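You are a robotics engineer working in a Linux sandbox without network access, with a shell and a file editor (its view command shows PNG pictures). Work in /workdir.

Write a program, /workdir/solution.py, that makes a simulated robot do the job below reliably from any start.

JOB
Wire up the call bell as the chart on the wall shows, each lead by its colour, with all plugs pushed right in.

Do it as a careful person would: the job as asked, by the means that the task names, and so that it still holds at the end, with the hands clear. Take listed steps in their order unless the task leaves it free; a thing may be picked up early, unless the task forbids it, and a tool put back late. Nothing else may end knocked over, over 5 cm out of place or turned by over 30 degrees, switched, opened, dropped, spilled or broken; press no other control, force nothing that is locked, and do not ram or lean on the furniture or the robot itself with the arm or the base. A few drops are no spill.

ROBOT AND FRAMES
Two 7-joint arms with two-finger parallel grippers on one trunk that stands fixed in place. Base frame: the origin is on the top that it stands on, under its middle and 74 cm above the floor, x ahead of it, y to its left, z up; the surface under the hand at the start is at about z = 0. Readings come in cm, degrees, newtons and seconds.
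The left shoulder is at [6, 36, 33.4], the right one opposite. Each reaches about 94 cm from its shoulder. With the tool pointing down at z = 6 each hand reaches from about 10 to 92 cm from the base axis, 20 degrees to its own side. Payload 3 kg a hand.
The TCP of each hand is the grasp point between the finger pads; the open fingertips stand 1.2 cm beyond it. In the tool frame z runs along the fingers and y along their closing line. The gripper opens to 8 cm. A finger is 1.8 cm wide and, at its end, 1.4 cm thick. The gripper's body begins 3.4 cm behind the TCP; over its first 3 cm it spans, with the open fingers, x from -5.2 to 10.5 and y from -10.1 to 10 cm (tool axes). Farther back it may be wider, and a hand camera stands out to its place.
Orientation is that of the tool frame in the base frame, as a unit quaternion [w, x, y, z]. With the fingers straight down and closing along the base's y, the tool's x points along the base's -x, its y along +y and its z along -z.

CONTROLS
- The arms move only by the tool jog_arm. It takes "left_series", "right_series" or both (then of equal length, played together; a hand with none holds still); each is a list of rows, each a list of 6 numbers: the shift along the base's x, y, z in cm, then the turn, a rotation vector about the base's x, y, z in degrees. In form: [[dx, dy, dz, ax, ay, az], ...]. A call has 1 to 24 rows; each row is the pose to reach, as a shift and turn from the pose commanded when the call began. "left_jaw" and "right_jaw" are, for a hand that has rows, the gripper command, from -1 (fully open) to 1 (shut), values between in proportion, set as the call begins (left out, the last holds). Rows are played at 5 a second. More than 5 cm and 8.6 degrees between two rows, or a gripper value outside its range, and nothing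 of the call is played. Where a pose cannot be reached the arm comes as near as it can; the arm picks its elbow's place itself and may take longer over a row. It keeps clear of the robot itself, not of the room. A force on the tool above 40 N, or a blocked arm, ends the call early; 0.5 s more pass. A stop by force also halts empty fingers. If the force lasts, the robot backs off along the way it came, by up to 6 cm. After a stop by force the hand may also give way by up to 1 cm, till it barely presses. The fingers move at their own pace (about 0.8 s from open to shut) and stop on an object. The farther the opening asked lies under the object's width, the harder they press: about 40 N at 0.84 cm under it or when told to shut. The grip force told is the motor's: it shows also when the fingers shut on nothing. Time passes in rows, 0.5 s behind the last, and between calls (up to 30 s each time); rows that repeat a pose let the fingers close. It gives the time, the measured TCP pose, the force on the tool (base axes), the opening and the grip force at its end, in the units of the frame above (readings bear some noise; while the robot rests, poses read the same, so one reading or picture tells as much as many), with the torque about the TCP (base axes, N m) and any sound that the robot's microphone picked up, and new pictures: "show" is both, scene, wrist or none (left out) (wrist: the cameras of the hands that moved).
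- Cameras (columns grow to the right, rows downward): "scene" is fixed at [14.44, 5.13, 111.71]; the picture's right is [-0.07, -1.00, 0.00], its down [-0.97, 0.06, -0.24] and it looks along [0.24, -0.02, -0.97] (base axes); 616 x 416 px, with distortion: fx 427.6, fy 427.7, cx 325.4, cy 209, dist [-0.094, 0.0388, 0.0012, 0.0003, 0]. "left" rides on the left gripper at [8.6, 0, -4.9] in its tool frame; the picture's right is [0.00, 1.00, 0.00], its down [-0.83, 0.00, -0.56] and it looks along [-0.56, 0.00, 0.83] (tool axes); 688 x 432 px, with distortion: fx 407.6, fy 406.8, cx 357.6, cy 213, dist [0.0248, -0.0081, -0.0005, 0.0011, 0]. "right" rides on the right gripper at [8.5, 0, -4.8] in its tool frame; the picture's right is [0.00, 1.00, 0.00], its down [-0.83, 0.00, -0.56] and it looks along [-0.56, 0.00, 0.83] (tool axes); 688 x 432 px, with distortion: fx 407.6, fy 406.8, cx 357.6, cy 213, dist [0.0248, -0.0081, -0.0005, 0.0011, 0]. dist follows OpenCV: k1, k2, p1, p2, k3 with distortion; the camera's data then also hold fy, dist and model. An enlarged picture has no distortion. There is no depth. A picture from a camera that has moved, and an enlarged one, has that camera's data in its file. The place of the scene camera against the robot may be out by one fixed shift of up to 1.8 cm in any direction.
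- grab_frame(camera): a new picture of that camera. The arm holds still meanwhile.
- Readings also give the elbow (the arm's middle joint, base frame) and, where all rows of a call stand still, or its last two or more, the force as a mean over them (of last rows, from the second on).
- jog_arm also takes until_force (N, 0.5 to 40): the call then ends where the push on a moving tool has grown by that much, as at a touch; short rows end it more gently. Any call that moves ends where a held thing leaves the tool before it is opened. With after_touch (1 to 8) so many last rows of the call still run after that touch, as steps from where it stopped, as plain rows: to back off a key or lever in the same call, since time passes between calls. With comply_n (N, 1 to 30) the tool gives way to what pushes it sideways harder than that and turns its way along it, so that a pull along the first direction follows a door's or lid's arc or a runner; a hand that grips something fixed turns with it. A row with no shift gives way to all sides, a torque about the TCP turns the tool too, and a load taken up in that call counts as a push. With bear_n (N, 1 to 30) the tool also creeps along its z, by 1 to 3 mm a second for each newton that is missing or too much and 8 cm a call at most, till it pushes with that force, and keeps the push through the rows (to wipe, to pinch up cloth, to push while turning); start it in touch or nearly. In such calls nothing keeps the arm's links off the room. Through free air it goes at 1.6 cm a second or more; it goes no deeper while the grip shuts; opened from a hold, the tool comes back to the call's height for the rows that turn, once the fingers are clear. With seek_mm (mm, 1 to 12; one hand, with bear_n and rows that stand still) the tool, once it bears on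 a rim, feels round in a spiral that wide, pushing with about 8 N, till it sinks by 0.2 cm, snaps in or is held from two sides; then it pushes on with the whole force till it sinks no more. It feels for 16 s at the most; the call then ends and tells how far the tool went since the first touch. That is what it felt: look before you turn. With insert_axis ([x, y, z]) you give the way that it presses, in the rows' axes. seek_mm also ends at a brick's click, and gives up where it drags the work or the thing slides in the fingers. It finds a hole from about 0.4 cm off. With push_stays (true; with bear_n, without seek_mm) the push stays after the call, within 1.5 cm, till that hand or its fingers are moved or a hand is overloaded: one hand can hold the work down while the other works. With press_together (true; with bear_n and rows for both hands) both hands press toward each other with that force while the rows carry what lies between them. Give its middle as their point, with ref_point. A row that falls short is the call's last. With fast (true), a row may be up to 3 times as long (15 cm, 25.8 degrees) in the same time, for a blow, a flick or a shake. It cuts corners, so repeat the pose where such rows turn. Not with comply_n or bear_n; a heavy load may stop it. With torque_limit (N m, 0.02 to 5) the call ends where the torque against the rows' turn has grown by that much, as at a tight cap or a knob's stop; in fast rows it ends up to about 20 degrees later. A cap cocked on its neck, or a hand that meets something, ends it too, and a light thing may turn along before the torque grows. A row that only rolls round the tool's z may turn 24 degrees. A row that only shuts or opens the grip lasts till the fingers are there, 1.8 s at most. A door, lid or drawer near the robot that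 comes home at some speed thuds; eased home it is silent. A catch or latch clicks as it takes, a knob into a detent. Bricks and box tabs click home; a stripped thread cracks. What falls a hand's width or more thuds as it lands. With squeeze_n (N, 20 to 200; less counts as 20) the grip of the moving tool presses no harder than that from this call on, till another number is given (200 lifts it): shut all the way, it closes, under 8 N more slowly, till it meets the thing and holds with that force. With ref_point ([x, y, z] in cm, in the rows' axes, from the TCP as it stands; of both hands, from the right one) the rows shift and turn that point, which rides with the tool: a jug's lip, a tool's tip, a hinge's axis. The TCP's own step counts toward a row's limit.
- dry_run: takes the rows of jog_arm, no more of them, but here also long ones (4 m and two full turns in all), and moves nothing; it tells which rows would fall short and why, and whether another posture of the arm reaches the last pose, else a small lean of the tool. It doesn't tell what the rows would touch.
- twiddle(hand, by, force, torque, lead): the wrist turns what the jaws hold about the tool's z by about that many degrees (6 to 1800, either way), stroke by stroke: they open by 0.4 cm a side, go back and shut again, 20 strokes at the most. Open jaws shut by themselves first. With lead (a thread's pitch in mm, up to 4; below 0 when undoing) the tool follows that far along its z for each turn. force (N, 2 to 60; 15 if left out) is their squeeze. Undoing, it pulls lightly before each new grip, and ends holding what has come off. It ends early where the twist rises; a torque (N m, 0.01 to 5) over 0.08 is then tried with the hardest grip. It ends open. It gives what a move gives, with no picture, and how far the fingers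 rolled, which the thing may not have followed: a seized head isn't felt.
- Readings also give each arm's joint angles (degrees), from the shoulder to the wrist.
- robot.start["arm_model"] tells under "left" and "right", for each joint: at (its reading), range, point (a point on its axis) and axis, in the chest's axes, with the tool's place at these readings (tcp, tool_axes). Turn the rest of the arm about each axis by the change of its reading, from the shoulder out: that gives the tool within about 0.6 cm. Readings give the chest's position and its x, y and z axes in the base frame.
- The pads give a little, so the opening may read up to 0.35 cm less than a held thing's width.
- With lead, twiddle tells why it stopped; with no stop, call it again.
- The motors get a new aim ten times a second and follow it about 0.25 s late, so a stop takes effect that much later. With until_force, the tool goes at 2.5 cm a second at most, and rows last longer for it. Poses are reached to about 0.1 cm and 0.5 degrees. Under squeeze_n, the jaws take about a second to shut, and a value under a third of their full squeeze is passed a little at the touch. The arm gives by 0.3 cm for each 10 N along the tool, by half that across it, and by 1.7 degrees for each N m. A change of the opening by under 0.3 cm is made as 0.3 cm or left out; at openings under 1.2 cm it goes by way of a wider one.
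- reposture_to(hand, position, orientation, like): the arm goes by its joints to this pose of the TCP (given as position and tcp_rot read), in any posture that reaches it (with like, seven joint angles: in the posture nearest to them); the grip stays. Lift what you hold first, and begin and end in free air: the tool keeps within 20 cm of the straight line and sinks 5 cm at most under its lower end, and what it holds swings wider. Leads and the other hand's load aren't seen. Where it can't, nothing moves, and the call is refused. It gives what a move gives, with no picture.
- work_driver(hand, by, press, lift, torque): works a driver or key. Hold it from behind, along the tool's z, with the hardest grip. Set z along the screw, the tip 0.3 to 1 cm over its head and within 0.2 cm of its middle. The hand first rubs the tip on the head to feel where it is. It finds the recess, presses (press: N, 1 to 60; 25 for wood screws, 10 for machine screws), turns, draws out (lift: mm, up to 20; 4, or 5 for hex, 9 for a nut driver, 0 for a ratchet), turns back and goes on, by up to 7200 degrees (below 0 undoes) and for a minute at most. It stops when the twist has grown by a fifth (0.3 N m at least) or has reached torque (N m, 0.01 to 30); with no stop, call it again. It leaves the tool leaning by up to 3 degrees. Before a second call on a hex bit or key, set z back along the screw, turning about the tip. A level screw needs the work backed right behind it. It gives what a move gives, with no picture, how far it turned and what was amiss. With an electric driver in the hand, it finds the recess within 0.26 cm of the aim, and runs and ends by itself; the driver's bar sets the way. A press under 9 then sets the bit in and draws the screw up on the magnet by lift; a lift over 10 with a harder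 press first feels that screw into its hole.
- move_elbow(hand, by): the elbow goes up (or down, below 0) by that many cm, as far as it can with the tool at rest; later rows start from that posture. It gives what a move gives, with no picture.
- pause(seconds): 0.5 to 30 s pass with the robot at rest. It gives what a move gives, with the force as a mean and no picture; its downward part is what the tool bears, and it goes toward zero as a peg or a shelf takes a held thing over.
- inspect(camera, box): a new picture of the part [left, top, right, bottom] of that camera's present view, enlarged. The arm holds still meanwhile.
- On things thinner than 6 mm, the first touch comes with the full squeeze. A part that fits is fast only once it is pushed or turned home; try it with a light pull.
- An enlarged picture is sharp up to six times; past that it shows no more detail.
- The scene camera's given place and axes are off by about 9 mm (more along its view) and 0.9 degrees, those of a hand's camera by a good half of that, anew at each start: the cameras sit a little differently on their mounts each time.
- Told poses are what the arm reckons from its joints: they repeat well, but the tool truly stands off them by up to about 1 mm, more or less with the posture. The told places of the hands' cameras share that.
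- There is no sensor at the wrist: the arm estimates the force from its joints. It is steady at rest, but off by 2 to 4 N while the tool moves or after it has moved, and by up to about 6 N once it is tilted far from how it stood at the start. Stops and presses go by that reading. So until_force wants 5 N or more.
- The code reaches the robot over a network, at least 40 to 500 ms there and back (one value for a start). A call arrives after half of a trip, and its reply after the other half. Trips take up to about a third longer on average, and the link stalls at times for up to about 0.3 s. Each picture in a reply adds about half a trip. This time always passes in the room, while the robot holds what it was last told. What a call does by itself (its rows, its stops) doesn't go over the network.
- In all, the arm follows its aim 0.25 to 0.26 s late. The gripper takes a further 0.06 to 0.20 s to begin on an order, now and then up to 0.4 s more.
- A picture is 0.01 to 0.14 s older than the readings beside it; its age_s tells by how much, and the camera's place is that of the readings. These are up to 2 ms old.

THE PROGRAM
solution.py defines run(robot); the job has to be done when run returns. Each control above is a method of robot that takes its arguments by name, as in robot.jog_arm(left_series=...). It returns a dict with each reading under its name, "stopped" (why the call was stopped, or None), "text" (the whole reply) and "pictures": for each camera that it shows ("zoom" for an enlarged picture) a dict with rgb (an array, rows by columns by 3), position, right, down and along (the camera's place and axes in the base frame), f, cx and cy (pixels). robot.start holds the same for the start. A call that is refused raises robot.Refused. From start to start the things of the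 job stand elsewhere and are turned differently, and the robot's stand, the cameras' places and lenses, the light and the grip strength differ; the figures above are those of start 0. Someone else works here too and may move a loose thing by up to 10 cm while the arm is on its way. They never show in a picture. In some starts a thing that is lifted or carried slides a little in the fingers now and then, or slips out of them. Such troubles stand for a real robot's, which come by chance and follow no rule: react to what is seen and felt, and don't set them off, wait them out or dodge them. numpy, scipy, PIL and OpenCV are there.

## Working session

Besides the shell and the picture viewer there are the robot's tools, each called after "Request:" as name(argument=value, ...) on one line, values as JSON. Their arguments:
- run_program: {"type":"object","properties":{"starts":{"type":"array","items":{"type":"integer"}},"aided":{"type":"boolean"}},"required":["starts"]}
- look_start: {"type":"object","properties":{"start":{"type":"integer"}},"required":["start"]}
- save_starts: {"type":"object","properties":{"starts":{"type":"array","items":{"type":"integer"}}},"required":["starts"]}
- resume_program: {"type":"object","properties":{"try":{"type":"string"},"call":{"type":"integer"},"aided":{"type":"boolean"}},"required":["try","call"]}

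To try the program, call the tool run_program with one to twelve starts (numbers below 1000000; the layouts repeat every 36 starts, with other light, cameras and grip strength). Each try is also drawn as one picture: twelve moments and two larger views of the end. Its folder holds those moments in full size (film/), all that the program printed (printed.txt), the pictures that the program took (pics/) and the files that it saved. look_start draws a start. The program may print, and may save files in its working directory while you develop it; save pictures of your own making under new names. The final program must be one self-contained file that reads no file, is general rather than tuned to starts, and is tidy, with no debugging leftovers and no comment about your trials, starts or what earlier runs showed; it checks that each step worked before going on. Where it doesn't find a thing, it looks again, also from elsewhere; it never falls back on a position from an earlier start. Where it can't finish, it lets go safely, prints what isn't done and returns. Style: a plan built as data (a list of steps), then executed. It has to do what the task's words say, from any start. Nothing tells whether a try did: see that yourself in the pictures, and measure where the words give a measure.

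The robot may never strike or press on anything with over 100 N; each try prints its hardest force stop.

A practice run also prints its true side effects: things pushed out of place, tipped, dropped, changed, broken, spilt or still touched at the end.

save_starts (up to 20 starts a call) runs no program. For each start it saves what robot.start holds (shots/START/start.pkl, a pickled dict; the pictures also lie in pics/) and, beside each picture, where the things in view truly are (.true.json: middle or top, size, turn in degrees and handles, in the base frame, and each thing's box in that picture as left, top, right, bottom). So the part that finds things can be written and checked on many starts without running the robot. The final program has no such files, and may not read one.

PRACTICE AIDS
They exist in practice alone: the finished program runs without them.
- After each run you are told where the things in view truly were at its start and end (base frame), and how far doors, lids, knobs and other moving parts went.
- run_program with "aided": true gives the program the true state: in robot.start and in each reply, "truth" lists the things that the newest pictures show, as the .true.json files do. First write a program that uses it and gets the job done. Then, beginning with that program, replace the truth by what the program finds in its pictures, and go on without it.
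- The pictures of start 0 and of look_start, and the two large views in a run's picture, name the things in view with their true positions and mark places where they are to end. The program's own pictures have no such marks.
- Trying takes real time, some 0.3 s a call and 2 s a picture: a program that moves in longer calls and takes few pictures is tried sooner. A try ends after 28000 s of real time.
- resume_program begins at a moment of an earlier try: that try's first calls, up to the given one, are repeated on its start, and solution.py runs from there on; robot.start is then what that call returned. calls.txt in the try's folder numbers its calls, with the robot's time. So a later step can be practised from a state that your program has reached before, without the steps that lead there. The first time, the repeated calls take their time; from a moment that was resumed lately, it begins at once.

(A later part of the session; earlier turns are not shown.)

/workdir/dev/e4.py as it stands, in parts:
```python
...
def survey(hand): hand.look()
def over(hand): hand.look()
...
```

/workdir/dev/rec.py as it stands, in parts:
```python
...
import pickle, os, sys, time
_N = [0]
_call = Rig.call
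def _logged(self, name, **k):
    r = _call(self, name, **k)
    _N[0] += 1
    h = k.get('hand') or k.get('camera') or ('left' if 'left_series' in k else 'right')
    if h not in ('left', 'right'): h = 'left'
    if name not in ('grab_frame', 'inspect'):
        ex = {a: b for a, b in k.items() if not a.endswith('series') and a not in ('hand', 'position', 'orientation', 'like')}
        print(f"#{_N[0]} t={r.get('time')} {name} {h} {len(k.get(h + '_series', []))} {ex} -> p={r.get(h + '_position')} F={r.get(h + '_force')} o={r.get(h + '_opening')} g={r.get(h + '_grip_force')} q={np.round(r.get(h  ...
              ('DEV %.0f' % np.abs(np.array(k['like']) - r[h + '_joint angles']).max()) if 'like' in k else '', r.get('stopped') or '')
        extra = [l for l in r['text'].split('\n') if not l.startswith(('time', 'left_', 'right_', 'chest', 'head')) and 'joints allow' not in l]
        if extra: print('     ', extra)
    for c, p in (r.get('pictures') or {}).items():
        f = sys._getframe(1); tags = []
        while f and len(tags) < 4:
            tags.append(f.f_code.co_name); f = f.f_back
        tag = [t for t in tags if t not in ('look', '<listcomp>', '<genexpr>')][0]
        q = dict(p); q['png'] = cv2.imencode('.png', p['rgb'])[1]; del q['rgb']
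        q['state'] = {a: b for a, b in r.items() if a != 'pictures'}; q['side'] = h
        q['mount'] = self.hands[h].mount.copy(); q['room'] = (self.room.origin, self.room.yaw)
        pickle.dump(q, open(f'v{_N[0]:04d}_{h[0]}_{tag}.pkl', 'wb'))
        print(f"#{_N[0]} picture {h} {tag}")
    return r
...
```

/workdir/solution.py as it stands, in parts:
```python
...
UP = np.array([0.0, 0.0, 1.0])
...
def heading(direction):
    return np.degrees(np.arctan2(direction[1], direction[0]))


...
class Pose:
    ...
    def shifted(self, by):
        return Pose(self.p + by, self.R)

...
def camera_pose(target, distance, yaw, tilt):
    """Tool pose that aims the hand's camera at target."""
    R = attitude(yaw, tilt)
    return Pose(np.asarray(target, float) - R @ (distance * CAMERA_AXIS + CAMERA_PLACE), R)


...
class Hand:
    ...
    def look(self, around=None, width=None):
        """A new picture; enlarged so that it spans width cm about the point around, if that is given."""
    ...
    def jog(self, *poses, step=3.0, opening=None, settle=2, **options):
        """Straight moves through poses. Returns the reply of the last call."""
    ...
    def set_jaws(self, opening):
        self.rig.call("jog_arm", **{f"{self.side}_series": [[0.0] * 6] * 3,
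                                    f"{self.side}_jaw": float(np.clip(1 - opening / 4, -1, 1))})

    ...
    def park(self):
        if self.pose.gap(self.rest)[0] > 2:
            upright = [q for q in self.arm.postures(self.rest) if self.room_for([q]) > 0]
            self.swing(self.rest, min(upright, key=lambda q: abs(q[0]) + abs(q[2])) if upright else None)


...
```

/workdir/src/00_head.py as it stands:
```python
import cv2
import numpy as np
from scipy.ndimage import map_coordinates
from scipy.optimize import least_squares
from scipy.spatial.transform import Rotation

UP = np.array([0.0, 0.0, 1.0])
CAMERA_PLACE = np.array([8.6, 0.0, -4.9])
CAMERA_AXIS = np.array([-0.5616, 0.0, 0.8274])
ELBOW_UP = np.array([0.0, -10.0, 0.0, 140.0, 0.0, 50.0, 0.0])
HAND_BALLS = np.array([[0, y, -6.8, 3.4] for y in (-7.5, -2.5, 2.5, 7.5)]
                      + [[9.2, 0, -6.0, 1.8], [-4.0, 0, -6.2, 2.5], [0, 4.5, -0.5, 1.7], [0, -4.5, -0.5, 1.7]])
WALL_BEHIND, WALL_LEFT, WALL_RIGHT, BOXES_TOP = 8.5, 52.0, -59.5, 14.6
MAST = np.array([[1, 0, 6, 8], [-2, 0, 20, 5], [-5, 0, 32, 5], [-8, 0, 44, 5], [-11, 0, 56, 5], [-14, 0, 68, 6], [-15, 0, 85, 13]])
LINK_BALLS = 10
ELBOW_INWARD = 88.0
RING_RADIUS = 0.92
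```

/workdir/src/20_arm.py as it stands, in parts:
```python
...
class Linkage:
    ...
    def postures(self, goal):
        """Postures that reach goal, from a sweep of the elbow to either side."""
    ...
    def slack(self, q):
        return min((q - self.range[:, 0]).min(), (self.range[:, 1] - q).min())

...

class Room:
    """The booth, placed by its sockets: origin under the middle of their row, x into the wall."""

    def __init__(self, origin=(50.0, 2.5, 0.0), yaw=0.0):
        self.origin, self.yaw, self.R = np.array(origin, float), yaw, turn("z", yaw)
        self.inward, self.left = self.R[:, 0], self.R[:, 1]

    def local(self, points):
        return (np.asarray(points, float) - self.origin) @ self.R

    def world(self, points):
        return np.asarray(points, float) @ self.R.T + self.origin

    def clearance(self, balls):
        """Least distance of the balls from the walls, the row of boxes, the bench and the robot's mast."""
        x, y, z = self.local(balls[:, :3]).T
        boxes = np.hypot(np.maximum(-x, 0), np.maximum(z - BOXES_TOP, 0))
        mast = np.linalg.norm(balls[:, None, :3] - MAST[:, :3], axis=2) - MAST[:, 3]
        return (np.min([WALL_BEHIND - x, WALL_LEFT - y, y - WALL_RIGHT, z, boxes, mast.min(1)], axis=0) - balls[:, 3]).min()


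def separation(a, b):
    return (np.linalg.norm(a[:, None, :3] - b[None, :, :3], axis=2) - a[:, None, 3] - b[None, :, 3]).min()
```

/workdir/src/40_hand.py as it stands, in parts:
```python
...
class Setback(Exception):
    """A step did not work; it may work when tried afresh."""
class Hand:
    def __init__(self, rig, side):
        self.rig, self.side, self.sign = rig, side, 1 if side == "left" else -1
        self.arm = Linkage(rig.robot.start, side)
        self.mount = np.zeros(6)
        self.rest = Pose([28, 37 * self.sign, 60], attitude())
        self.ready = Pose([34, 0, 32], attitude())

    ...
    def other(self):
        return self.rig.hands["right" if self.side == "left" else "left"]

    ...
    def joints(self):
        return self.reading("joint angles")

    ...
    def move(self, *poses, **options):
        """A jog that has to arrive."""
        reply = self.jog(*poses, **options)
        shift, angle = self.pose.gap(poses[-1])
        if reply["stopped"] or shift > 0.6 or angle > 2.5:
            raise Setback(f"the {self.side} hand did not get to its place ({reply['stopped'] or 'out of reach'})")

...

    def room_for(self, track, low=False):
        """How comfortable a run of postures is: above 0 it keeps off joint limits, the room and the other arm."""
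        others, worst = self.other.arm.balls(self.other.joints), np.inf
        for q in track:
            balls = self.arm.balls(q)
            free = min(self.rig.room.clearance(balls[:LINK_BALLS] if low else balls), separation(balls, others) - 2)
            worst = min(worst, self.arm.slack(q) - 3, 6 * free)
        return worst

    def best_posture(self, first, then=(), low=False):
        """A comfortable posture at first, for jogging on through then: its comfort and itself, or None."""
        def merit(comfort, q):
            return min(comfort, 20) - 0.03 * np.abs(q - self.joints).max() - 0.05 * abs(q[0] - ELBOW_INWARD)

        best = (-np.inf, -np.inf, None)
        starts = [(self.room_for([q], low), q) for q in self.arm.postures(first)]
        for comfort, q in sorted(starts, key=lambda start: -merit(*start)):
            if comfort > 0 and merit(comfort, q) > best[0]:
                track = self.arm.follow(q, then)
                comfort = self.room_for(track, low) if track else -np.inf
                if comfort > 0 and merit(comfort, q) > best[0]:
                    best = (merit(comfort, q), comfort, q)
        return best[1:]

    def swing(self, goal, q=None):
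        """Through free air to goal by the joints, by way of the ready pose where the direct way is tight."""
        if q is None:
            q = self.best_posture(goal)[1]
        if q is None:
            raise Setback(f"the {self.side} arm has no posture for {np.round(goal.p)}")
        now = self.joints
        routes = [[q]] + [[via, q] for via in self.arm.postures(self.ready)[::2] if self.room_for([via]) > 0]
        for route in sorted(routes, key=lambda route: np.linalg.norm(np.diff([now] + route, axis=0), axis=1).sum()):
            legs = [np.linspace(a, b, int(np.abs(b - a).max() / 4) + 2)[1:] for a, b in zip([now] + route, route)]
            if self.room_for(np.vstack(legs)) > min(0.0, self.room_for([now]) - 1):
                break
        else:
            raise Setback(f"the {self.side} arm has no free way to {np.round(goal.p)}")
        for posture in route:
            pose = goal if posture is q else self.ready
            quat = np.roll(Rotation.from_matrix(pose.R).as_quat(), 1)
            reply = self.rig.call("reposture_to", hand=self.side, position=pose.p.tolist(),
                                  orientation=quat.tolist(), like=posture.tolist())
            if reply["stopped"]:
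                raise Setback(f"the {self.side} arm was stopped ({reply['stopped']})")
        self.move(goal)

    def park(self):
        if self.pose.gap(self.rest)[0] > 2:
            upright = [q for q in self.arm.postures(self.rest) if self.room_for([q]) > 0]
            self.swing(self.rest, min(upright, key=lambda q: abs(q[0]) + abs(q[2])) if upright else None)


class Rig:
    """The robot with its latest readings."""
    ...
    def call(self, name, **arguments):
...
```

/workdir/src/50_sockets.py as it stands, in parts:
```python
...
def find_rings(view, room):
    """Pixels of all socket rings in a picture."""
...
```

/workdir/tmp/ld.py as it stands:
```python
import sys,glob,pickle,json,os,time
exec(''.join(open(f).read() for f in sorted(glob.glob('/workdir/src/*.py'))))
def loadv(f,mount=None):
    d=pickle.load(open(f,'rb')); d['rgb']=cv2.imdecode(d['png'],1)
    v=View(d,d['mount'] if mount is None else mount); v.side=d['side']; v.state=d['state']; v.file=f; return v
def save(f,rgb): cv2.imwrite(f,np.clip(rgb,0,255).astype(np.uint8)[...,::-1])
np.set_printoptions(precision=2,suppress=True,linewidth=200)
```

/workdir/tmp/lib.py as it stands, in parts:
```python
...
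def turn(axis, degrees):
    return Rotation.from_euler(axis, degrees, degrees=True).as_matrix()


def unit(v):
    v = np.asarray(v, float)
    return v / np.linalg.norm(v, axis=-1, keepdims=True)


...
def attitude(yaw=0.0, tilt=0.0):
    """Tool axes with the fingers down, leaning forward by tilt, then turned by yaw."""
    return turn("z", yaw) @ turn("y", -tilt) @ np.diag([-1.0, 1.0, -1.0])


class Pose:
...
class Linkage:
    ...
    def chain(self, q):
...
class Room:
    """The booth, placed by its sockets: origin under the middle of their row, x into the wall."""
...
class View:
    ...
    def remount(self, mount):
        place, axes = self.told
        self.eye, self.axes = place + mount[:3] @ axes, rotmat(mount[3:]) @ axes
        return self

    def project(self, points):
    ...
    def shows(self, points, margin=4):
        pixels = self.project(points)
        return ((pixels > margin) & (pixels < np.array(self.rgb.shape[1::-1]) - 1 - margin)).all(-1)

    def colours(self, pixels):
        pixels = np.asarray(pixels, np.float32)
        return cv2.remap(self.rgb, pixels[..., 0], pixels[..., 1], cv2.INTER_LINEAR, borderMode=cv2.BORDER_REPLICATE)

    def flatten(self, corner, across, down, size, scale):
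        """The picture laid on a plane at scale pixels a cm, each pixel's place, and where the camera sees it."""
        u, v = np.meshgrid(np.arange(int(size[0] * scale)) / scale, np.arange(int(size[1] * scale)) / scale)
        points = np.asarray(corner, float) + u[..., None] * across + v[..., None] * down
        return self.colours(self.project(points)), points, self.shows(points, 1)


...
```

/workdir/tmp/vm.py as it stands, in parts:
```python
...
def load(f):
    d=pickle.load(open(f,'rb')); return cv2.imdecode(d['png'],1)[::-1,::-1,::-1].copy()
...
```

View /workdir/tmp/m.png

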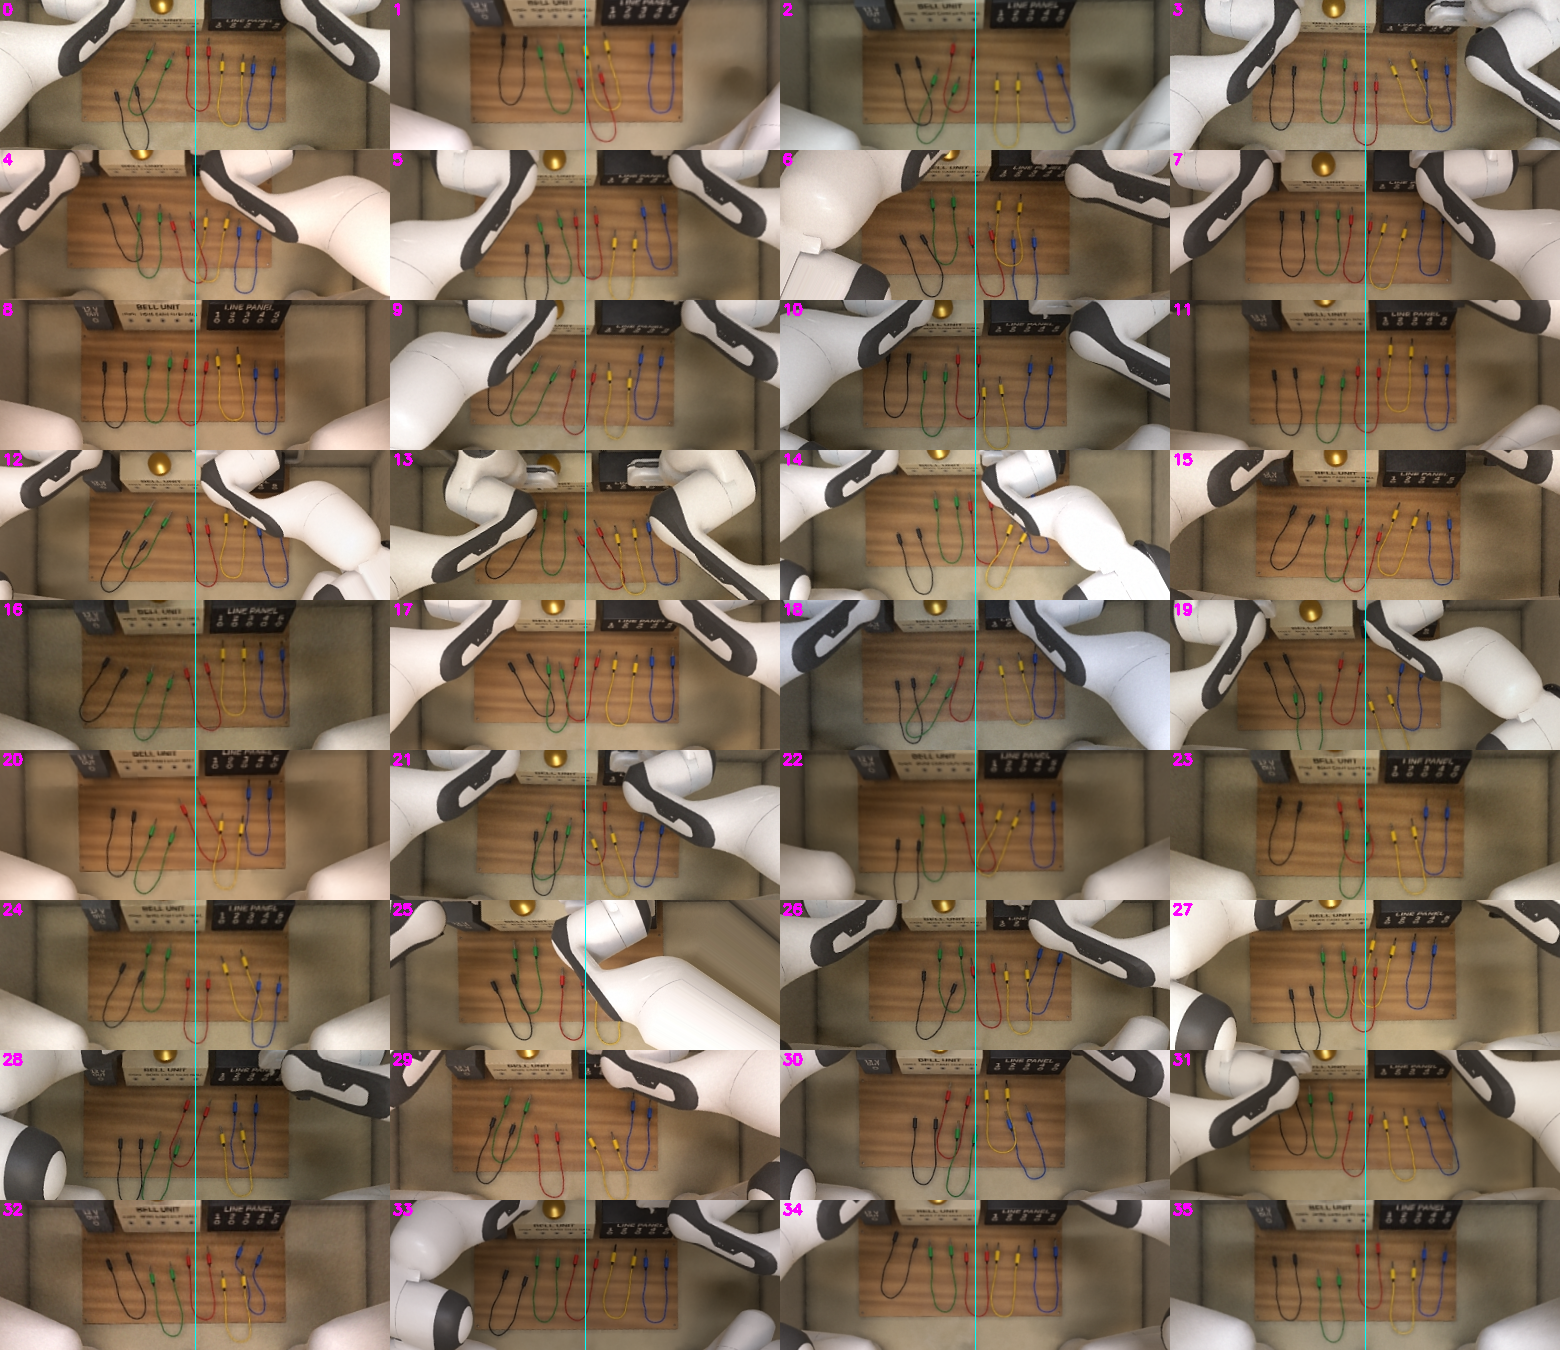

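```bash
cd /workdir; python - <<'EOF'
import re
s=open('src/20_arm.py').read()
a=s.index('class Room:'); b=s.index('def separation')
s=s[:a]+'''class Room:
    """The booth, placed by its sockets: origin under the middle of their row, x into the wall.

    Until it is measured it is taken to stand square before the robot, with its side walls nearer by doubt.
    """

    def __init__(self, origin=(50.0, 4.0, 0.0), yaw=0.0, doubt=4.0):
        self.origin, self.yaw, self.R, self.doubt = np.array(origin, float), yaw, turn("z", yaw), doubt
        self.inward, self.left = self.R[:, 0], self.R[:, 1]

    def local(self, points):
        return (np.asarray(points, float) - self.origin) @ self.R

    def world(self, points):
        return np.asarray(points, float) @ self.R.T + self.origin

    def clearances(self, balls):
        """Least distances of the balls from each wall, the bench, the row of boxes and the robot's mast."""
        x, y, z = self.local(balls[:, :3]).T
        boxes = np.hypot(np.maximum(-x, 0), np.maximum(z - BOXES_TOP, 0))
        mast = np.linalg.norm(balls[:, None, :3] - MAST[:, :3], axis=2) - MAST[:, 3]
        gaps = [WALL_BEHIND - x, WALL_LEFT - self.doubt - y, y - WALL_RIGHT - self.doubt, z, boxes, mast.min(1)]
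        return (np.array(gaps) - balls[:, 3]).min(1)


'''+s[b:]
open('src/20_arm.py','w').write(s)
s=open('src/40_hand.py').read()
a=s.index('    def room_for'); b=s.index('    def best_posture')
s=s[:a]+'''    def margins(self, track, low=False):
        """How far a run of postures keeps off the joint limits, the other arm and each part of the room."""
        others, margins = self.other.arm.balls(self.other.joints), []
        for q in track:
            balls = self.arm.balls(q)
            gaps = np.r_[separation(balls, others) - 2, self.rig.room.clearances(balls[:LINK_BALLS] if low else balls)]
            margins.append(np.r_[self.arm.slack(q) - 3, 6 * gaps])
        return np.min(margins, axis=0)

    def room_for(self, track, low=False):
        """How comfortable a run of postures is: above 0 it is safe."""
        return self.margins(track, low).min()

'''+s[b:]
s=s.replace("if self.room_for(np.vstack(legs)) > min(0.0, self.room_for([now]) - 1):","if (self.margins(np.vstack(legs)) > np.minimum(0.0, self.margins([now]) - 1)).all():")
s=s.replace("self.rest = Pose([28, 37 * self.sign, 60], attitude())","self.rest = Pose([28, 35 * self.sign, 60], attitude())")
open('src/40_hand.py','w').write(s)
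EOF
cat > tmp/s3.py <<'EOF'
exec(open('/workdir/tmp/ld.py').read())
class R:
    class Refused(Exception): pass
for n in range(36):
    r=R(); r.start=pickle.load(open(f'shots/{n}/start.pkl','rb')); rig=Rig(r)
    out=[]
    for h in rig.hands.values():
        up=[q for q in h.arm.postures(h.rest) if h.room_for([q])>0]
        q=min(up,key=lambda q:abs(q[0])+abs(q[2]))
        m0=h.margins([h.joints]); m=h.margins(np.linspace(h.joints,q,30))
        ok=(m>np.minimum(0,m0-1)).all()
        out.append(f"{ok} {np.round(m0/6)[2:5]} {np.round(m/6)[2:5]}")
    print(n,*out)
EOF
python tmp/s3.py
```

```text
0 True [ 1.  4. 65.] [ 1.  2. 65.] True [ 1. 65.  4.] [ 1. 65.  2.]
1 True [-1.  6. 59.] [-1.  2. 59.] False [ 7. 60. -6.] [ 6. 60. -8.]
2 True [-2.  5. 58.] [-2.  2. 58.] False [ 6. 58. -4.] [ 6. 58. -7.]
3 True [ 2.  4. 67.] [ 2.  2. 67.] False [ 8. 62. -7.] [ 8. 62. -7.]
4 True [ 5.  3. 73.] [ 5.  2. 72.] True [ 4. 51.  6.] [ 4. 51.  1.]
5 True [ 4.  4. 64.] [ 4.  2. 64.] True [ 1. 65.  4.] [ 1. 65.  2.]
6 True [ 0.  6. 63.] [ 0.  2. 63.] True [ 7. 59.  4.] [ 6. 59.  1.]
7 True [ 2.  4. 67.] [ 2.  2. 67.] True [ 2. 63.  6.] [ 2. 63.  2.]
8 True [ 1.  4. 63.] [ 1.  2. 63.] True [ 6. 57.  5.] [ 5. 57.  1.]
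9 True [-1.  6. 60.] [-1.  2. 60.] True [-2. 68.  4.] [-2. 68.  2.]
10 True [ 0.  7. 61.] [ 0.  2. 61.] False [ 8. 62. -7.] [ 7. 62. -8.]
11 True [ 1.  4. 65.] [ 1.  2. 65.] False [ 5. 63. -2.] [ 5. 63. -4.]
12 True [-1.  5. 65.] [-1.  2. 65.] False [ 6. 57. -3.] [ 5. 57. -6.]
13 True [ 5.  6. 56.] [ 5.  1. 56.] False [ 8. 63. -6.] [ 8. 63. -7.]
14 True [-1.  5. 64.] [-1.  2. 64.] True [ 5. 56.  5.] [ 5. 56.  1.]
15 True [ 2.  4. 67.] [ 2.  2. 67.] True [-2. 68.  4.] [-2. 68.  2.]
16 True [ 6.  6. 56.] [ 5.  2. 56.] True [ 0. 64.  4.] [ 0. 64.  2.]
17 True [ 1.  5. 66.] [ 1.  2. 66.] True [-0. 63.  4.] [-0. 63.  1.]
18 True [-0.  4. 68.] [-0.  2. 68.] True [ 2. 61.  6.] [ 2. 61.  2.]
19 True [ 8.  3. 69.] [ 8.  2. 69.] True [ 4. 52.  6.] [ 4. 52.  1.]
20 True [-1.  5. 60.] [-1.  2. 60.] True [-1. 60.  5.] [-1. 60.  1.]
21 True [ 1.  5. 65.] [ 1.  2. 65.] True [ 5. 56.  5.] [ 5. 56.  1.]
22 True [-1.  6. 60.] [-1.  2. 60.] True [-2. 58.  5.] [-2. 58.  1.]
23 True [-1.  6. 59.] [-1.  2. 59.] True [-2. 58.  5.] [-2. 58.  1.]
24 True [-2.  6. 57.] [-2.  2. 57.] True [-2. 58.  5.] [-2. 58.  1.]
25 True [ 1.  4. 66.] [ 1.  2. 66.] True [ 5. 55.  5.] [ 4. 55.  1.]
26 True [ 2.  4. 67.] [ 2.  2. 67.] False [ 6. 58. -3.] [ 5. 58. -6.]
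27 True [-1.  6. 61.] [-1.  2. 61.] True [ 5. 66.  3.] [ 5. 66.  2.]
28 True [ 1.  5. 64.] [ 1.  2. 64.] True [ 8. 63.  4.] [ 7. 63.  2.]
29 True [ 3.  4. 70.] [ 3.  2. 70.] True [ 4. 53.  6.] [ 4. 53.  1.]
30 True [-2.  4. 67.] [-2.  2. 67.] True [ 3. 62.  4.] [ 3. 62.  2.]
31 True [ 8.  5. 62.] [ 7.  2. 62.] True [ 2. 64.  4.] [ 2. 64.  2.]
32 True [-2.  6. 59.] [-2.  2. 59.] True [ 2. 58.  4.] [ 2. 58.  1.]
33 True [-0.  5. 64.] [-0.  2. 64.] False [ 7. 61. -7.] [ 7. 61. -8.]
34 True [ 2.  4. 66.] [ 2.  2. 66.] True [ 0. 63.  4.] [ 0. 63.  1.]
35 True [ 0.  5. 63.] [ 0.  2. 63.] True [-0. 58.  5.] [-0. 58.  1.]
```

```bash
cd /workdir; python - <<'EOF'
s=open('src/40_hand.py').read()
a=s.index('    def swing'); b=s.index('    def park')
s=s[:a]+'''    def route(self, q):
        """The shortest safe run of postures that ends at q, or None."""
        now = self.joints
        least = np.minimum(0.0, self.margins([now]) - 1)

        def safe(route):
            legs = [np.linspace(a, b, int(np.abs(b - a).max() / 4) + 2)[1:] for a, b in zip([now] + route, route)]
            return (self.margins(np.vstack(legs)) > least).all()

        if safe([q]):
            return [q]
        vias = self.arm.postures(self.pose)[::2] + self.arm.postures(self.ready)[::2]
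        routes = [[via, q] for via in vias if (self.margins([via]) > least).all()]
        routes.sort(key=lambda route: np.linalg.norm(np.diff([now] + route, axis=0), axis=1).sum())
        return next((route for route in routes if safe(route)), None)

    def swing(self, goal, q=None):
        """Through free air to goal, by the joints."""
        if q is None:
            q = self.best_posture(goal)[1]
        route = None if q is None else self.route(q)
        if route is None:
            raise Setback(f"the {self.side} arm has no free way to {np.round(goal.p)}")
        for posture in route:
            pose = goal if posture is q else self.arm.chain(posture)[0]
            quat = np.roll(Rotation.from_matrix(pose.R).as_quat(), 1)
            reply = self.rig.call("reposture_to", hand=self.side, position=pose.p.tolist(),
                                  orientation=quat.tolist(), like=posture.tolist())
            if reply["stopped"]:
                raise Setback(f"the {self.side} arm was stopped ({reply['stopped']})")
        self.move(goal)

'''+s[b:]
open('src/40_hand.py','w').write(s)
EOF
cat > tmp/s3.py <<'EOF'
exec(open('/workdir/tmp/ld.py').read())
class R:
    class Refused(Exception): pass
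for n in (1,2,3,10,11,12,13,26,33):
    r=R(); r.start=pickle.load(open(f'shots/{n}/start.pkl','rb')); rig=Rig(r)
    h=rig.hands['right']
    up=[q for q in h.arm.postures(h.rest) if h.room_for([q])>0]
    q=min(up,key=lambda q:abs(q[0])+abs(q[2])); t=time.time()
    rt=h.route(q); print(n,h.joints,None if rt is None else np.round(rt[0]),time.time()-t)
EOF
python tmp/s3.py
cat >> src/50_sockets.py <<'EOF'


def socket_row(sightings):
    """Groups ring sightings (hand, view, pixel) that lie on one level line; the groups run from left to right."""
    rays = np.array([view.rays(pixel)[0] for _, view, pixel in sightings])
    eyes = np.array([view.eye for _, view, _ in sightings])
    points = (eyes + rays * ((SOCKET_HEIGHT - eyes[:, 2]) / rays[:, 2])[:, None])[:, :2]
    lines = [(a, unit(b - a)) for a in points for b in points if b[1] - a[1] > 10]
    if not lines:
        return []
    start, way = max(lines, key=lambda line: np.exp(-((points - line[0]) @ [line[1][1], -line[1][0]]) ** 2).sum())
    near = np.flatnonzero(np.abs((points - start) @ [way[1], -way[0]]) < 1.0)
    near = near[np.argsort(-points[near] @ way)]
    groups = np.split(near, np.flatnonzero(-np.diff(points[near] @ way) > 1.4) + 1)
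    return [([sightings[i] for i in group], np.r_[points[group].mean(0), SOCKET_HEIGHT])
            for group in groups if len(group) > 1]


def adjust(groups, hands):
    """Fits the sockets' places and the mounts of both hand cameras to all sightings. Returns places and misses."""
    hands = list(hands)
    by_view = {}
    for number, (sightings, _) in enumerate(groups):
        for hand, view, pixel in sightings:
            by_view.setdefault((hands.index(hand), view), []).append((number, *pixel))
    by_view = {key: np.array(rows) for key, rows in by_view.items()}

    def misses(x):
        mounts, places = x[:12].reshape(2, 6), x[12:].reshape(-1, 3)
        return np.concatenate([(view.remount(mounts[i]).project(places[rows[:, 0].astype(int)]) - rows[:, 1:]).ravel()
                               for (i, view), rows in by_view.items()] + [0.4 * x[:12]])

    x = np.concatenate([hand.mount for hand in hands] + [place for _, place in groups])
    for scale in (3.0, 0.5):
        x = least_squares(misses, x, loss="soft_l1", f_scale=scale).x
    left = misses(x)[:-12]
    for hand, mount in zip(hands, x[:12].reshape(2, 6)):
        hand.mount = mount
    return x[12:].reshape(-1, 3), left
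EOF
sed -i 's/^RING_RADIUS = 0.92/RING_RADIUS, SOCKET_HEIGHT = 0.92, 5.0/' src/00_head.py
cat > tmp/s4.py <<'EOF'
exec(open('/workdir/tmp/ld.py').read())
class H: pass
for n in (0,4,6,9,19,25,29,30):
    hs={'left':H(),'right':H()}
    for h in hs.values(): h.mount=np.zeros(6)
    S=[]
    for f in sorted(glob.glob(f'runs/007_start{n}/v*survey.pkl')):
        v=loadv(f); S+=[(hs[v.side],v,p) for p in find_rings(v,Room())]
    t=time.time()
    for it in range(2):
        g=socket_row(S); P,m=adjust(g,hs.values())
        print(n,[len(a) for a,_ in g],'%.2f %.2f'%(m.std(),np.abs(m).max()),'%.1fs'%(time.time()-t))
    print('  ',hs['left'].mount,hs['right'].mount); print('  ',P[:,0],'\n  ',P[:,1],'\n  ',P[:,2])
    pickle.dump((hs['left'].mount,hs['right'].mount,P),open(f'tmp/cal{n}.pkl','wb'))
EOF
python tmp/s4.py
```

```text
1 [ 63.1 -26.9 -35.9 139.7 -17.1  63.7  38.2] [ 57. -25. -30. 140. -14.  63.  35.] 0.05503654479980469
2 [ 64.3 -23.7 -35.4 137.1 -15.1  63.4  38.1] [ 42. -20. -15. 137.  -6.  62.  31.] 0.0535125732421875
3 [ 56.2 -29.2 -31.5 142.8 -16.5  63.7  35.5] [ 54. -29. -29. 143. -15.  63.  34.] 0.05135917663574219
10 [ 58.9 -28.8 -34.  143.1 -17.6  62.6  36.7] [ 54. -27. -30. 143. -15.  62.  34.] 0.050034284591674805
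11 [ 43.8 -21.  -24.  141.6  -9.8  58.1  26.5] [ 35. -20. -16. 142.  -6.  58.  24.] 0.049384355545043945
12 [ 65.7 -19.9 -36.5 137.9 -13.6  59.2  37.9] [ 44. -17. -16. 138.  -5.  58.  31.] 0.05320262908935547
13 [ 50.1 -29.8 -26.8 143.7 -14.5  64.1  32.9] [ 37. -27. -15. 144.  -8.  63.  27.] 0.049698829650878906
26 [ 65.  -21.1 -37.3 140.5 -15.1  57.5  38. ] [ 42. -17. -16. 141.  -6.  56.  31.] 0.05323004722595215
33 [ 59.1 -28.8 -33.8 142.5 -17.4  63.1  36.7] [ 54. -27. -30. 143. -15.  63.  35.] 0.049772024154663086
0 [4, 6, 8, 8, 8, 8, 8, 3, 5, 4, 4, 3] 0.18 0.46 0.2s
0 [4, 6, 8, 8, 8, 8, 8, 8, 5, 5, 4] 0.18 0.48 0.4s
   [ 0.43  0.28  0.51 -0.27 -0.02 -0.  ] [-0.45 -0.18 -1.41  0.13 -0.18  0.16]
   [50.51 50.52 50.49 50.48 50.47 50.49 50.46 50.46 50.43 50.42 50.4 ] 
   [ 30.53  19.53  14.04   9.53   5.05   0.53  -7.45 -11.95 -16.45 -20.95 -25.42] 
   [5.11 5.09 5.1  5.1  5.09 5.08 5.08 5.07 5.08 5.08 5.08]
4 [3, 4, 5, 2, 5, 8, 7, 7, 8, 7, 6, 5] 0.16 0.59 0.3s
4 [3, 5, 6, 7, 8, 7, 7, 8, 7, 6, 5] 0.16 0.62 0.5s
   [-0.41 -0.38  1.12 -0.03  0.17 -0.54] [ 0.26 -0.01  0.68  0.21  0.39 -0.01]
   [50.46 50.48 50.48 50.48 50.48 50.47 50.48 50.49 50.49 50.5  50.51] 
   [ 35.6   24.59  19.1   14.59  10.11   5.59  -2.38  -6.88 -11.39 -15.89 -20.37] 
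   [5.05 5.04 5.05 5.05 5.05 5.06 5.06 5.05 5.06 5.06 5.06]
6 [4, 6, 8, 8, 8, 8, 8, 6, 5, 5, 4] 0.13 0.34 0.2s
6 [4, 6, 8, 8, 8, 8, 8, 6, 5, 5, 4] 0.13 0.34 0.4s
   [ 0.67  0.06 -0.29 -0.01  0.15 -0.34] [ 0.41  0.12  0.3   0.09 -0.03  0.05]
   [50.44 50.45 50.46 50.47 50.48 50.48 50.5  50.5  50.5  50.5  50.51] 
   [ 30.42  19.42  13.93   9.42   4.94   0.43  -7.57 -12.08 -16.6  -21.11 -25.61] 
   [5.09 5.09 5.08 5.07 5.07 5.06 5.05 5.05 5.05 5.05 5.05]
9 [4, 6, 7, 8, 9, 8, 8, 8, 6, 5, 4] 0.20 0.60 0.2s
9 [4, 6, 8, 8, 9, 8, 8, 8, 6, 5, 4] 0.20 0.60 0.4s
   [ 0.05 -0.51 -1.02  0.23 -0.02 -0.05] [ 0.01  0.28 -0.88  0.05 -0.14 -0.27]
   [50.37 50.39 50.41 50.42 50.43 50.43 50.44 50.44 50.45 50.44 50.46] 
   [ 30.37  19.38  13.88   9.38   4.9    0.38  -7.61 -12.11 -16.62 -21.12 -25.62] 
   [5.13 5.11 5.09 5.08 5.07 5.06 5.05 5.05 5.05 5.04 5.03]
19 [3, 4, 6, 7, 8, 7, 8, 8, 7, 6, 4] 0.16 0.55 0.2s
19 [3, 4, 6, 7, 8, 7, 8, 8, 7, 6, 5] 0.16 0.55 0.4s
   [-0.03  0.37  0.12 -0.3  -0.63  0.25] [ 0.17 -0.23  0.25 -0.28 -0.33 -0.01]
   [50.41 50.41 50.43 50.43 50.44 50.44 50.44 50.45 50.46 50.47 50.46] 
   [ 35.51  24.52  19.04  14.54  10.06   5.55  -2.43  -6.93 -11.44 -15.95 -20.44] 
   [5.08 5.1  5.08 5.08 5.08 5.08 5.08 5.08 5.08 5.07 5.08]
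25 [3, 5, 6, 7, 8, 7, 8, 8, 7, 5, 5] 0.15 0.34 0.2s
25 [3, 5, 6, 7, 8, 7, 8, 8, 7, 5, 5] 0.15 0.34 0.4s
   [ 0.33 -0.12  0.77 -0.09 -0.14  0.08] [ 0.32 -0.29 -0.06  0.09 -0.58 -0.05]
   [50.5  50.52 50.52 50.53 50.54 50.53 50.56 50.57 50.57 50.57 50.58] 
   [ 35.47  24.47  18.98  14.48  10.     5.49  -2.49  -6.98 -11.49 -16.   -20.48] 
   [4.98 4.98 4.99 4.99 4.99 4.99 4.99 5.   5.   5.02 5.03]
29 [3, 4, 6, 8, 8, 7, 5, 5, 5, 5, 4] 0.12 0.36 0.2s
29 [3, 5, 6, 8, 8, 7, 8, 8, 7, 6, 5] 0.12 0.36 0.4s
   [-0.22 -0.27 -0.77 -0.51 -0.5  -0.26] [ 0.13  0.27  0.21  0.37 -0.53  0.4 ]
   [50.48 50.44 50.44 50.44 50.44 50.45 50.45 50.44 50.44 50.43 50.43] 
   [ 35.57  24.53  19.05  14.54  10.06   5.54  -2.45  -6.95 -11.47 -15.98 -20.46] 
   [4.99 5.02 5.02 5.02 5.02 5.01 5.01 5.01 5.01 5.01 5.01]
30 [3, 6, 7, 8, 7, 8, 8, 7, 5, 5, 4] 0.16 0.38 0.3s
30 [3, 6, 7, 8, 7, 8, 8, 7, 5, 5, 4] 0.16 0.38 0.4s
   [-0.44  0.14  1.06 -0.33 -0.48  0.24] [ 0.04 -0.4   0.2   0.07 -0.14 -0.14]
   [50.38 50.42 50.45 50.46 50.48 50.5  50.52 50.54 50.54 50.56 50.57] 
   [ 30.46  19.48  13.99   9.49   5.01   0.5   -7.49 -12.   -16.52 -21.03 -25.52] 
   [5.06 5.06 5.04 5.04 5.03 5.03 5.03 5.03 5.03 5.03 5.03]
```

```bash
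cd /workdir; cat >> tmp/ld.py <<'EOF'
def truth(n):
    out=[]
    for c in ('scene','left','right'):
        for t in json.load(open(f'/workdir/shots/{n%36}/pics/000_{c}.true.json'))['things']:
            if 'plug' in t['name'] and not any(np.allclose(t['centre'],o[3]) for o in out):
                a=np.array([np.cos(np.radians(t['yaw']+90)),np.sin(np.radians(t['yaw']+90)),0]); L=t['size'][2]
                out.append((t['name'].split()[0],np.array(t['centre'])+a*(4-L/2),a,t['centre']))
    return out
EOF
cat > tmp/p1.py <<'EOF'
exec(open('/workdir/tmp/ld.py').read())
ims=[]
for n in (0,4,6,9,19,25,29,30):
    ml,mr,P=pickle.load(open(f'tmp/cal{n}.pkl','rb'))
    for f in sorted(glob.glob(f'runs/007_start{n}/v*over.pkl')):
        v=loadv(f); v.remount(ml if v.side=='left' else mr)
        im,pts,seen=v.flatten([52,45,1.3],np.array([0,-1.,0]),np.array([-1.,0,0]),(85,38),4.5)
        ims.append(im*seen[...,None])
        wood=np.median(im[seen&(pts[...,0]>25)&(pts[...,0]<48)&(np.abs(pts[...,1]-2.5)<25)],axis=0)
        o={}
        for c,s,a,_ in truth(n):
            p=s-1.5*a+[0,0,.3]
            if v.shows(p): o[c]=v.colours(v.project(p[None,None]+np.array([[[0,0,0],[.5,0,0],[-.5,0,0]]])))[0].mean(0)
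        print(n,v.side[0],wood.astype(int),*[f"{c[:3]}{k.astype(int)}" for c,k in sorted(o.items())])
save('tmp/m.png',np.vstack([np.hstack(ims[i:i+4]) for i in range(0,16,4)]))
EOF
python tmp/p1.py
```

```text
0 l [149 105  60] blu[ 50  83 168] gre[ 63 142  68] red[196  41  32] yel[220 169  16]
0 r [148 102  59] bla[40 34 28] gre[ 49 140  59] red[201  43  34] yel[237 190  43]
4 l [132  88  50] blu[ 42  64 126] gre[ 47 121  53] red[157  32  24] yel[174 122  10]
4 r [135  94  56] bla[42 37 33] gre[ 39 106  44] red[192  49  42] yel[231 181  24]
6 l [133  93  55] blu[ 45  70 140] gre[ 40 108  47] red[163  35  27] yel[198 153  11]
6 r [113  78  45] bla[35 30 25] gre[32 95 42] red[170  48  44] yel[178 136  14]
9 l [124  86  51] blu[ 42  72 156] gre[ 53 123  62] red[136  32  25] yel[192 143  14]
9 r [148  98  57] bla[46 40 36] gre[ 43 113  46] red[200  43  35] yel[244 182  31]
19 l [137  98  60] blu[ 39  70 152] red[163  39  33] yel[203 156  17]
19 r [145  98  59] bla[44 38 34] blu[ 48  80 173] gre[ 45 116  48] red[200  40  33] yel[249 187  47]
25 l [150 103  60] gre[ 48 132  57] red[190  46  39]
25 r [133  89  52] bla[37 31 26] gre[ 38 110  46] red[184  43  36]
29 l [175 121  74] blu[ 56  92 194] gre[ 74 166  84] red[249  62  55] yel[254 193  25]
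29 r [149 103  62] bla[45 39 35] gre[ 42 119  52] red[190  46  39] yel[242 195  63]
30 l [165 117  73] bla[79 73 72] blu[ 61  97 198] gre[ 65 158  76] red[203  52  45] yel[244 192  17]
30 r [145 101  61] bla[46 40 36] gre[ 49 134  61] red[191  40  33] yel[222 173  23]
```

View /workdir/tmp/m.png

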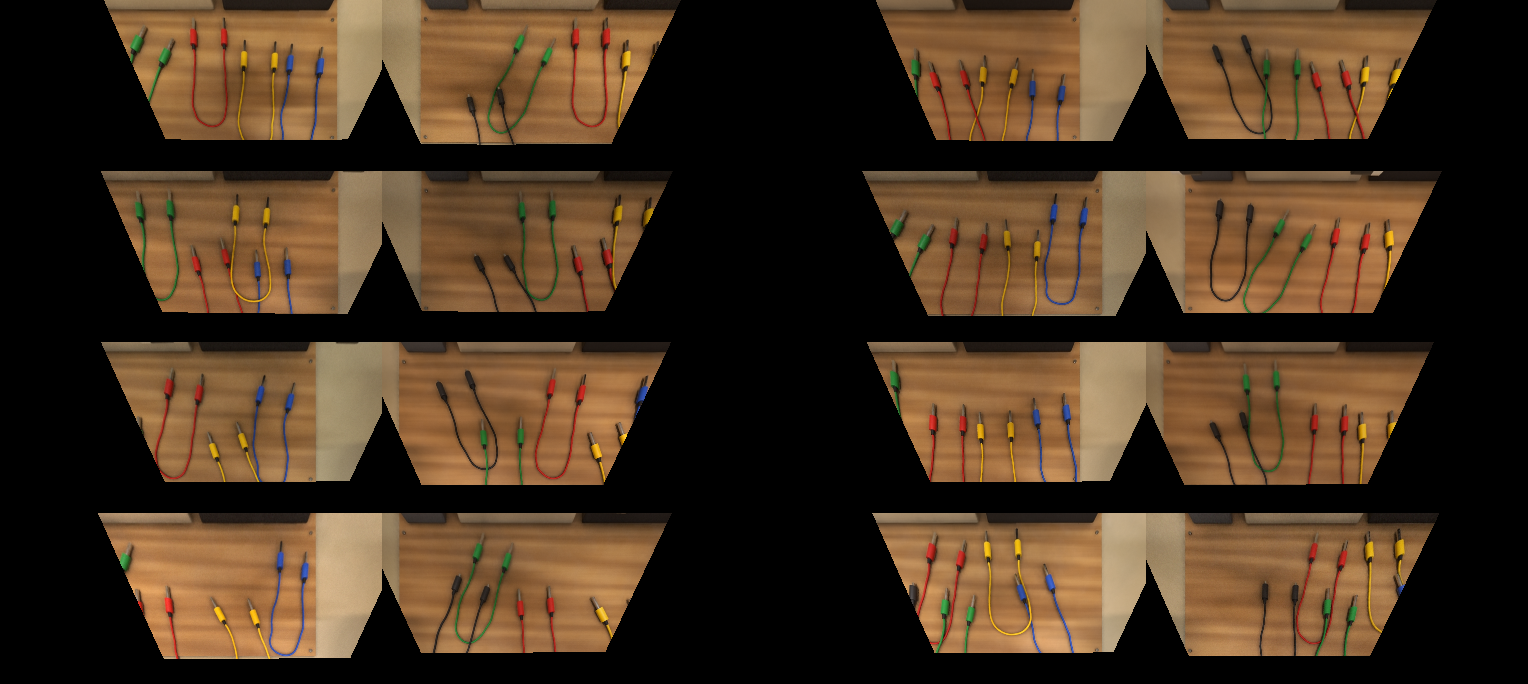

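```bash
cd /workdir; python - <<'EOF'
s=open('dev/rec.py').read()
s=s.replace("_N = [0]\n","_N = [0]\n_LOG = open('log.txt', 'a', buffering=1)\ndef note(*a): print(*a, file=_LOG)\n").replace("        print(f\"#","        note(f\"#").replace("if extra: print(","if extra: note(")
open('dev/rec.py','w').write(s)
EOF
cat > dev/e5.py <<'EOF'
def survey(rig):
    sightings = []
    for hand in rig.hands.values():
        hand.park()
    for hand in rig.hands.values():
        s = -hand.sign
        for y, d, yaw, tilt in [(14, 34, 0, 0), (16, 28, 35, 10), (8, 28, -30, 10), (2, 21, 0, 25), (20, 21, 0, 25)]:
            hand.swing(camera_pose([50, 2.5 + s * y, 5], d, s * yaw, tilt))
            v = hand.look()
            sightings += [(hand, v, p) for p in find_rings(v, rig.room)]
        hand.park()
    for _ in range(2):
        P, m = adjust(socket_row(sightings), rig.hands.values())
    rig.room = Room([P[:, 0].mean(), (P[0, 1] + P[-1, 1]) / 2, 0], heading(P[0] - P[-1]) - 90, 0)
    note(P, m.std(), [h.mount for h in rig.hands.values()])
    return P
def plugs(rig, colour):
    r = rig.call('grab_frame', camera='scene')
    out = []
    for t in r['truth']:
        if t['name'] == colour + ' plug':
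            a = turn('z', t['yaw'] + 90)[:, 0]
            out.append((np.array(t['centre']) + a * (4 - t['size'][2] / 2), a))
    return sorted(out, key=lambda p: -p[0][1])
def tell(rig, colour, hand):
    r = rig.call('grab_frame', camera=hand.side)
    note('   truth', [(t['centre'], t['yaw'], t['tilt'], t['foot_top_z']) for t in r['truth'] if t['name'] == colour + ' plug'])
def grip(S, a): return Pose(S - 2.65 * a + 0.87 * UP, attitude(heading(a), 23))
def pre(h): h.look()
def held(h): h.look(); h.look(h.pose.p - 0.6 * UP, 5)
def run(robot):
    rig = Rig(robot); P = survey(rig); room = rig.room
    for colour, i, k, side, mode in [('yellow', 1, 10, 'left', 'steps'), ('yellow', 0, 5, 'left', 'seek'), ('black', 0, 0, 'right', 'steps'), ('black', 1, 1, 'right', 'seek')]:
        h = rig.hands[side]; h.other.park()
        if side == 'left' and i == 0: h.park()
        if side == 'right' and i == 1: h.park()
        S, a = plugs(rig, colour)[i if colour == 'yellow' or i == 0 else -1]
        if colour == 'yellow' and i == 0: S, a = min(plugs(rig, colour), key=lambda p: p[0][2])
        if colour == 'black' and i == 1: S, a = min(plugs(rig, colour), key=lambda p: p[0][2])
        L = 1.0 if colour == 'black' else 3.0
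        g = grip(S, a); home = grip(P[k], room.inward); front = home.shifted(-(L + .5) * room.inward)
        c, q = h.best_posture(g.shifted(12 * UP), [g, g.shifted(7 * UP), front.shifted(3 * UP), front, home], low=True)
        note(colour, S, a, c, q)
        if q is None: continue
        h.swing(g.shifted(12 * UP), q); pre(h)
        h.move(g.shifted(4 * UP), opening=3.0); pre(h)
        h.move(g, step=1.0); pre(h)
        h.set_jaws(0); held(h); tell(rig, colour, h)
        h.move(g.shifted(7 * UP)); held(h)
        h.move(front.shifted(3 * UP)); held(h); tell(rig, colour, h)
        h.move(front); held(h); tell(rig, colour, h)
        if mode == 'steps':
            for d in np.arange(-L, 0.9, 0.4):
                r = h.jog(home.shifted(d * room.inward), settle=3)
                if r['stopped']: break
        else:
            r = h.jog(h.pose, bear_n=25, seek_mm=4, insert_axis=room.inward.tolist())
        note('home', home.p); held(h); tell(rig, colour, h)
        h.set_jaws(2.8); tell(rig, colour, h)
        h.move(h.pose.shifted(6 * UP - 2 * room.inward)); pre(h); tell(rig, colour, h)
        h.move(h.pose.shifted(10 * UP - 4 * room.inward)); pre(h)
    for h in rig.hands.values(): h.park()
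EOF
cat src/*.py dev/rec.py dev/e5.py > solution.py
```

```text
(no output)
```

Request:
run_program(starts=[8], aided=true)

```text
start 8: the program crashed; ended at 91 s after 81 calls; force stops 0; side effects: none; picture: runs/008_start8/film.png
truly, at the start (base frame, cm): black lead middle [26.4, 25.8, 0.9]; black plug middle [38.0, 29.0, 1.3], turned -91.0 degrees; black plug middle [37.9, 22.2, 1.3], turned -91.0 degrees; green lead middle [28.0, 12.1, 0.9]; green plug middle [40.9, 14.3, 1.3], turned -95.0 degrees; green plug middle [40.2, 7.5, 1.3], turned -95.0 degrees; red lead middle [27.0, 0.6, 0.9]; red plug middle [39.9, 2.3, 1.3], turned -98.0 degrees; red plug middle [39.0, -4.4, 1.3], turned -98.0 degrees; yellow lead middle [28.5, -12.6, 0.9]; yellow plug middle [40.7, -8.1, 1.3], turned -85.0 degrees; yellow plug middle [41.3, -14.9, 1.3], turned -85.0 degrees; blue lead middle [24.3, -24.1, 0.8]; blue plug middle [36.8, -20.6, 1.3], turned -89.0 degrees; blue plug middle [36.9, -27.3, 1.3], turned -89.0 degrees
truly, at the end (base frame, cm): black lead middle [26.4, 25.8, 0.9]; green lead middle [28.0, 12.1, 0.9]; green plug middle [40.9, 14.3, 1.3], turned -95.0 degrees; green plug middle [40.2, 7.5, 1.3], turned -95.0 degrees; red lead middle [27.0, 0.6, 0.9]; red plug middle [39.9, 2.3, 1.3], turned -98.0 degrees; red plug middle [39.0, -4.4, 1.3], turned -98.0 degrees; yellow lead middle [34.8, -21.2, 2.0]; yellow plug middle [41.1, -7.7, 1.3], turned -50.0 degrees; yellow plug middle [50.0, -25.5, 5.1], turned -90.0 degrees; blue lead middle [24.3, -24.1, 0.8]; blue plug middle [36.8, -20.6, 1.3], turned -89.0 degrees; blue plug middle [36.9, -27.3, 1.3], turned -89.0 degrees
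Traceback (most recent call last):
  File "solution.py", line 584, in run
    h.move(h.pose.shifted(6 * UP - 2 * room.inward)); pre(h); tell(rig, colour, h)
    ~~~~~~^^^^^^^^^^^^^^^^^^^^^^^^^^^^^^^^^^^^^^^^^^
  File "solution.py", line 319, in move
    raise Setback(f"the {self.side} hand did not get to its place ({reply['stopped'] or 'out of reach'})")
<run_path>.Setback: the left hand did not get to its place (out of reach)
```

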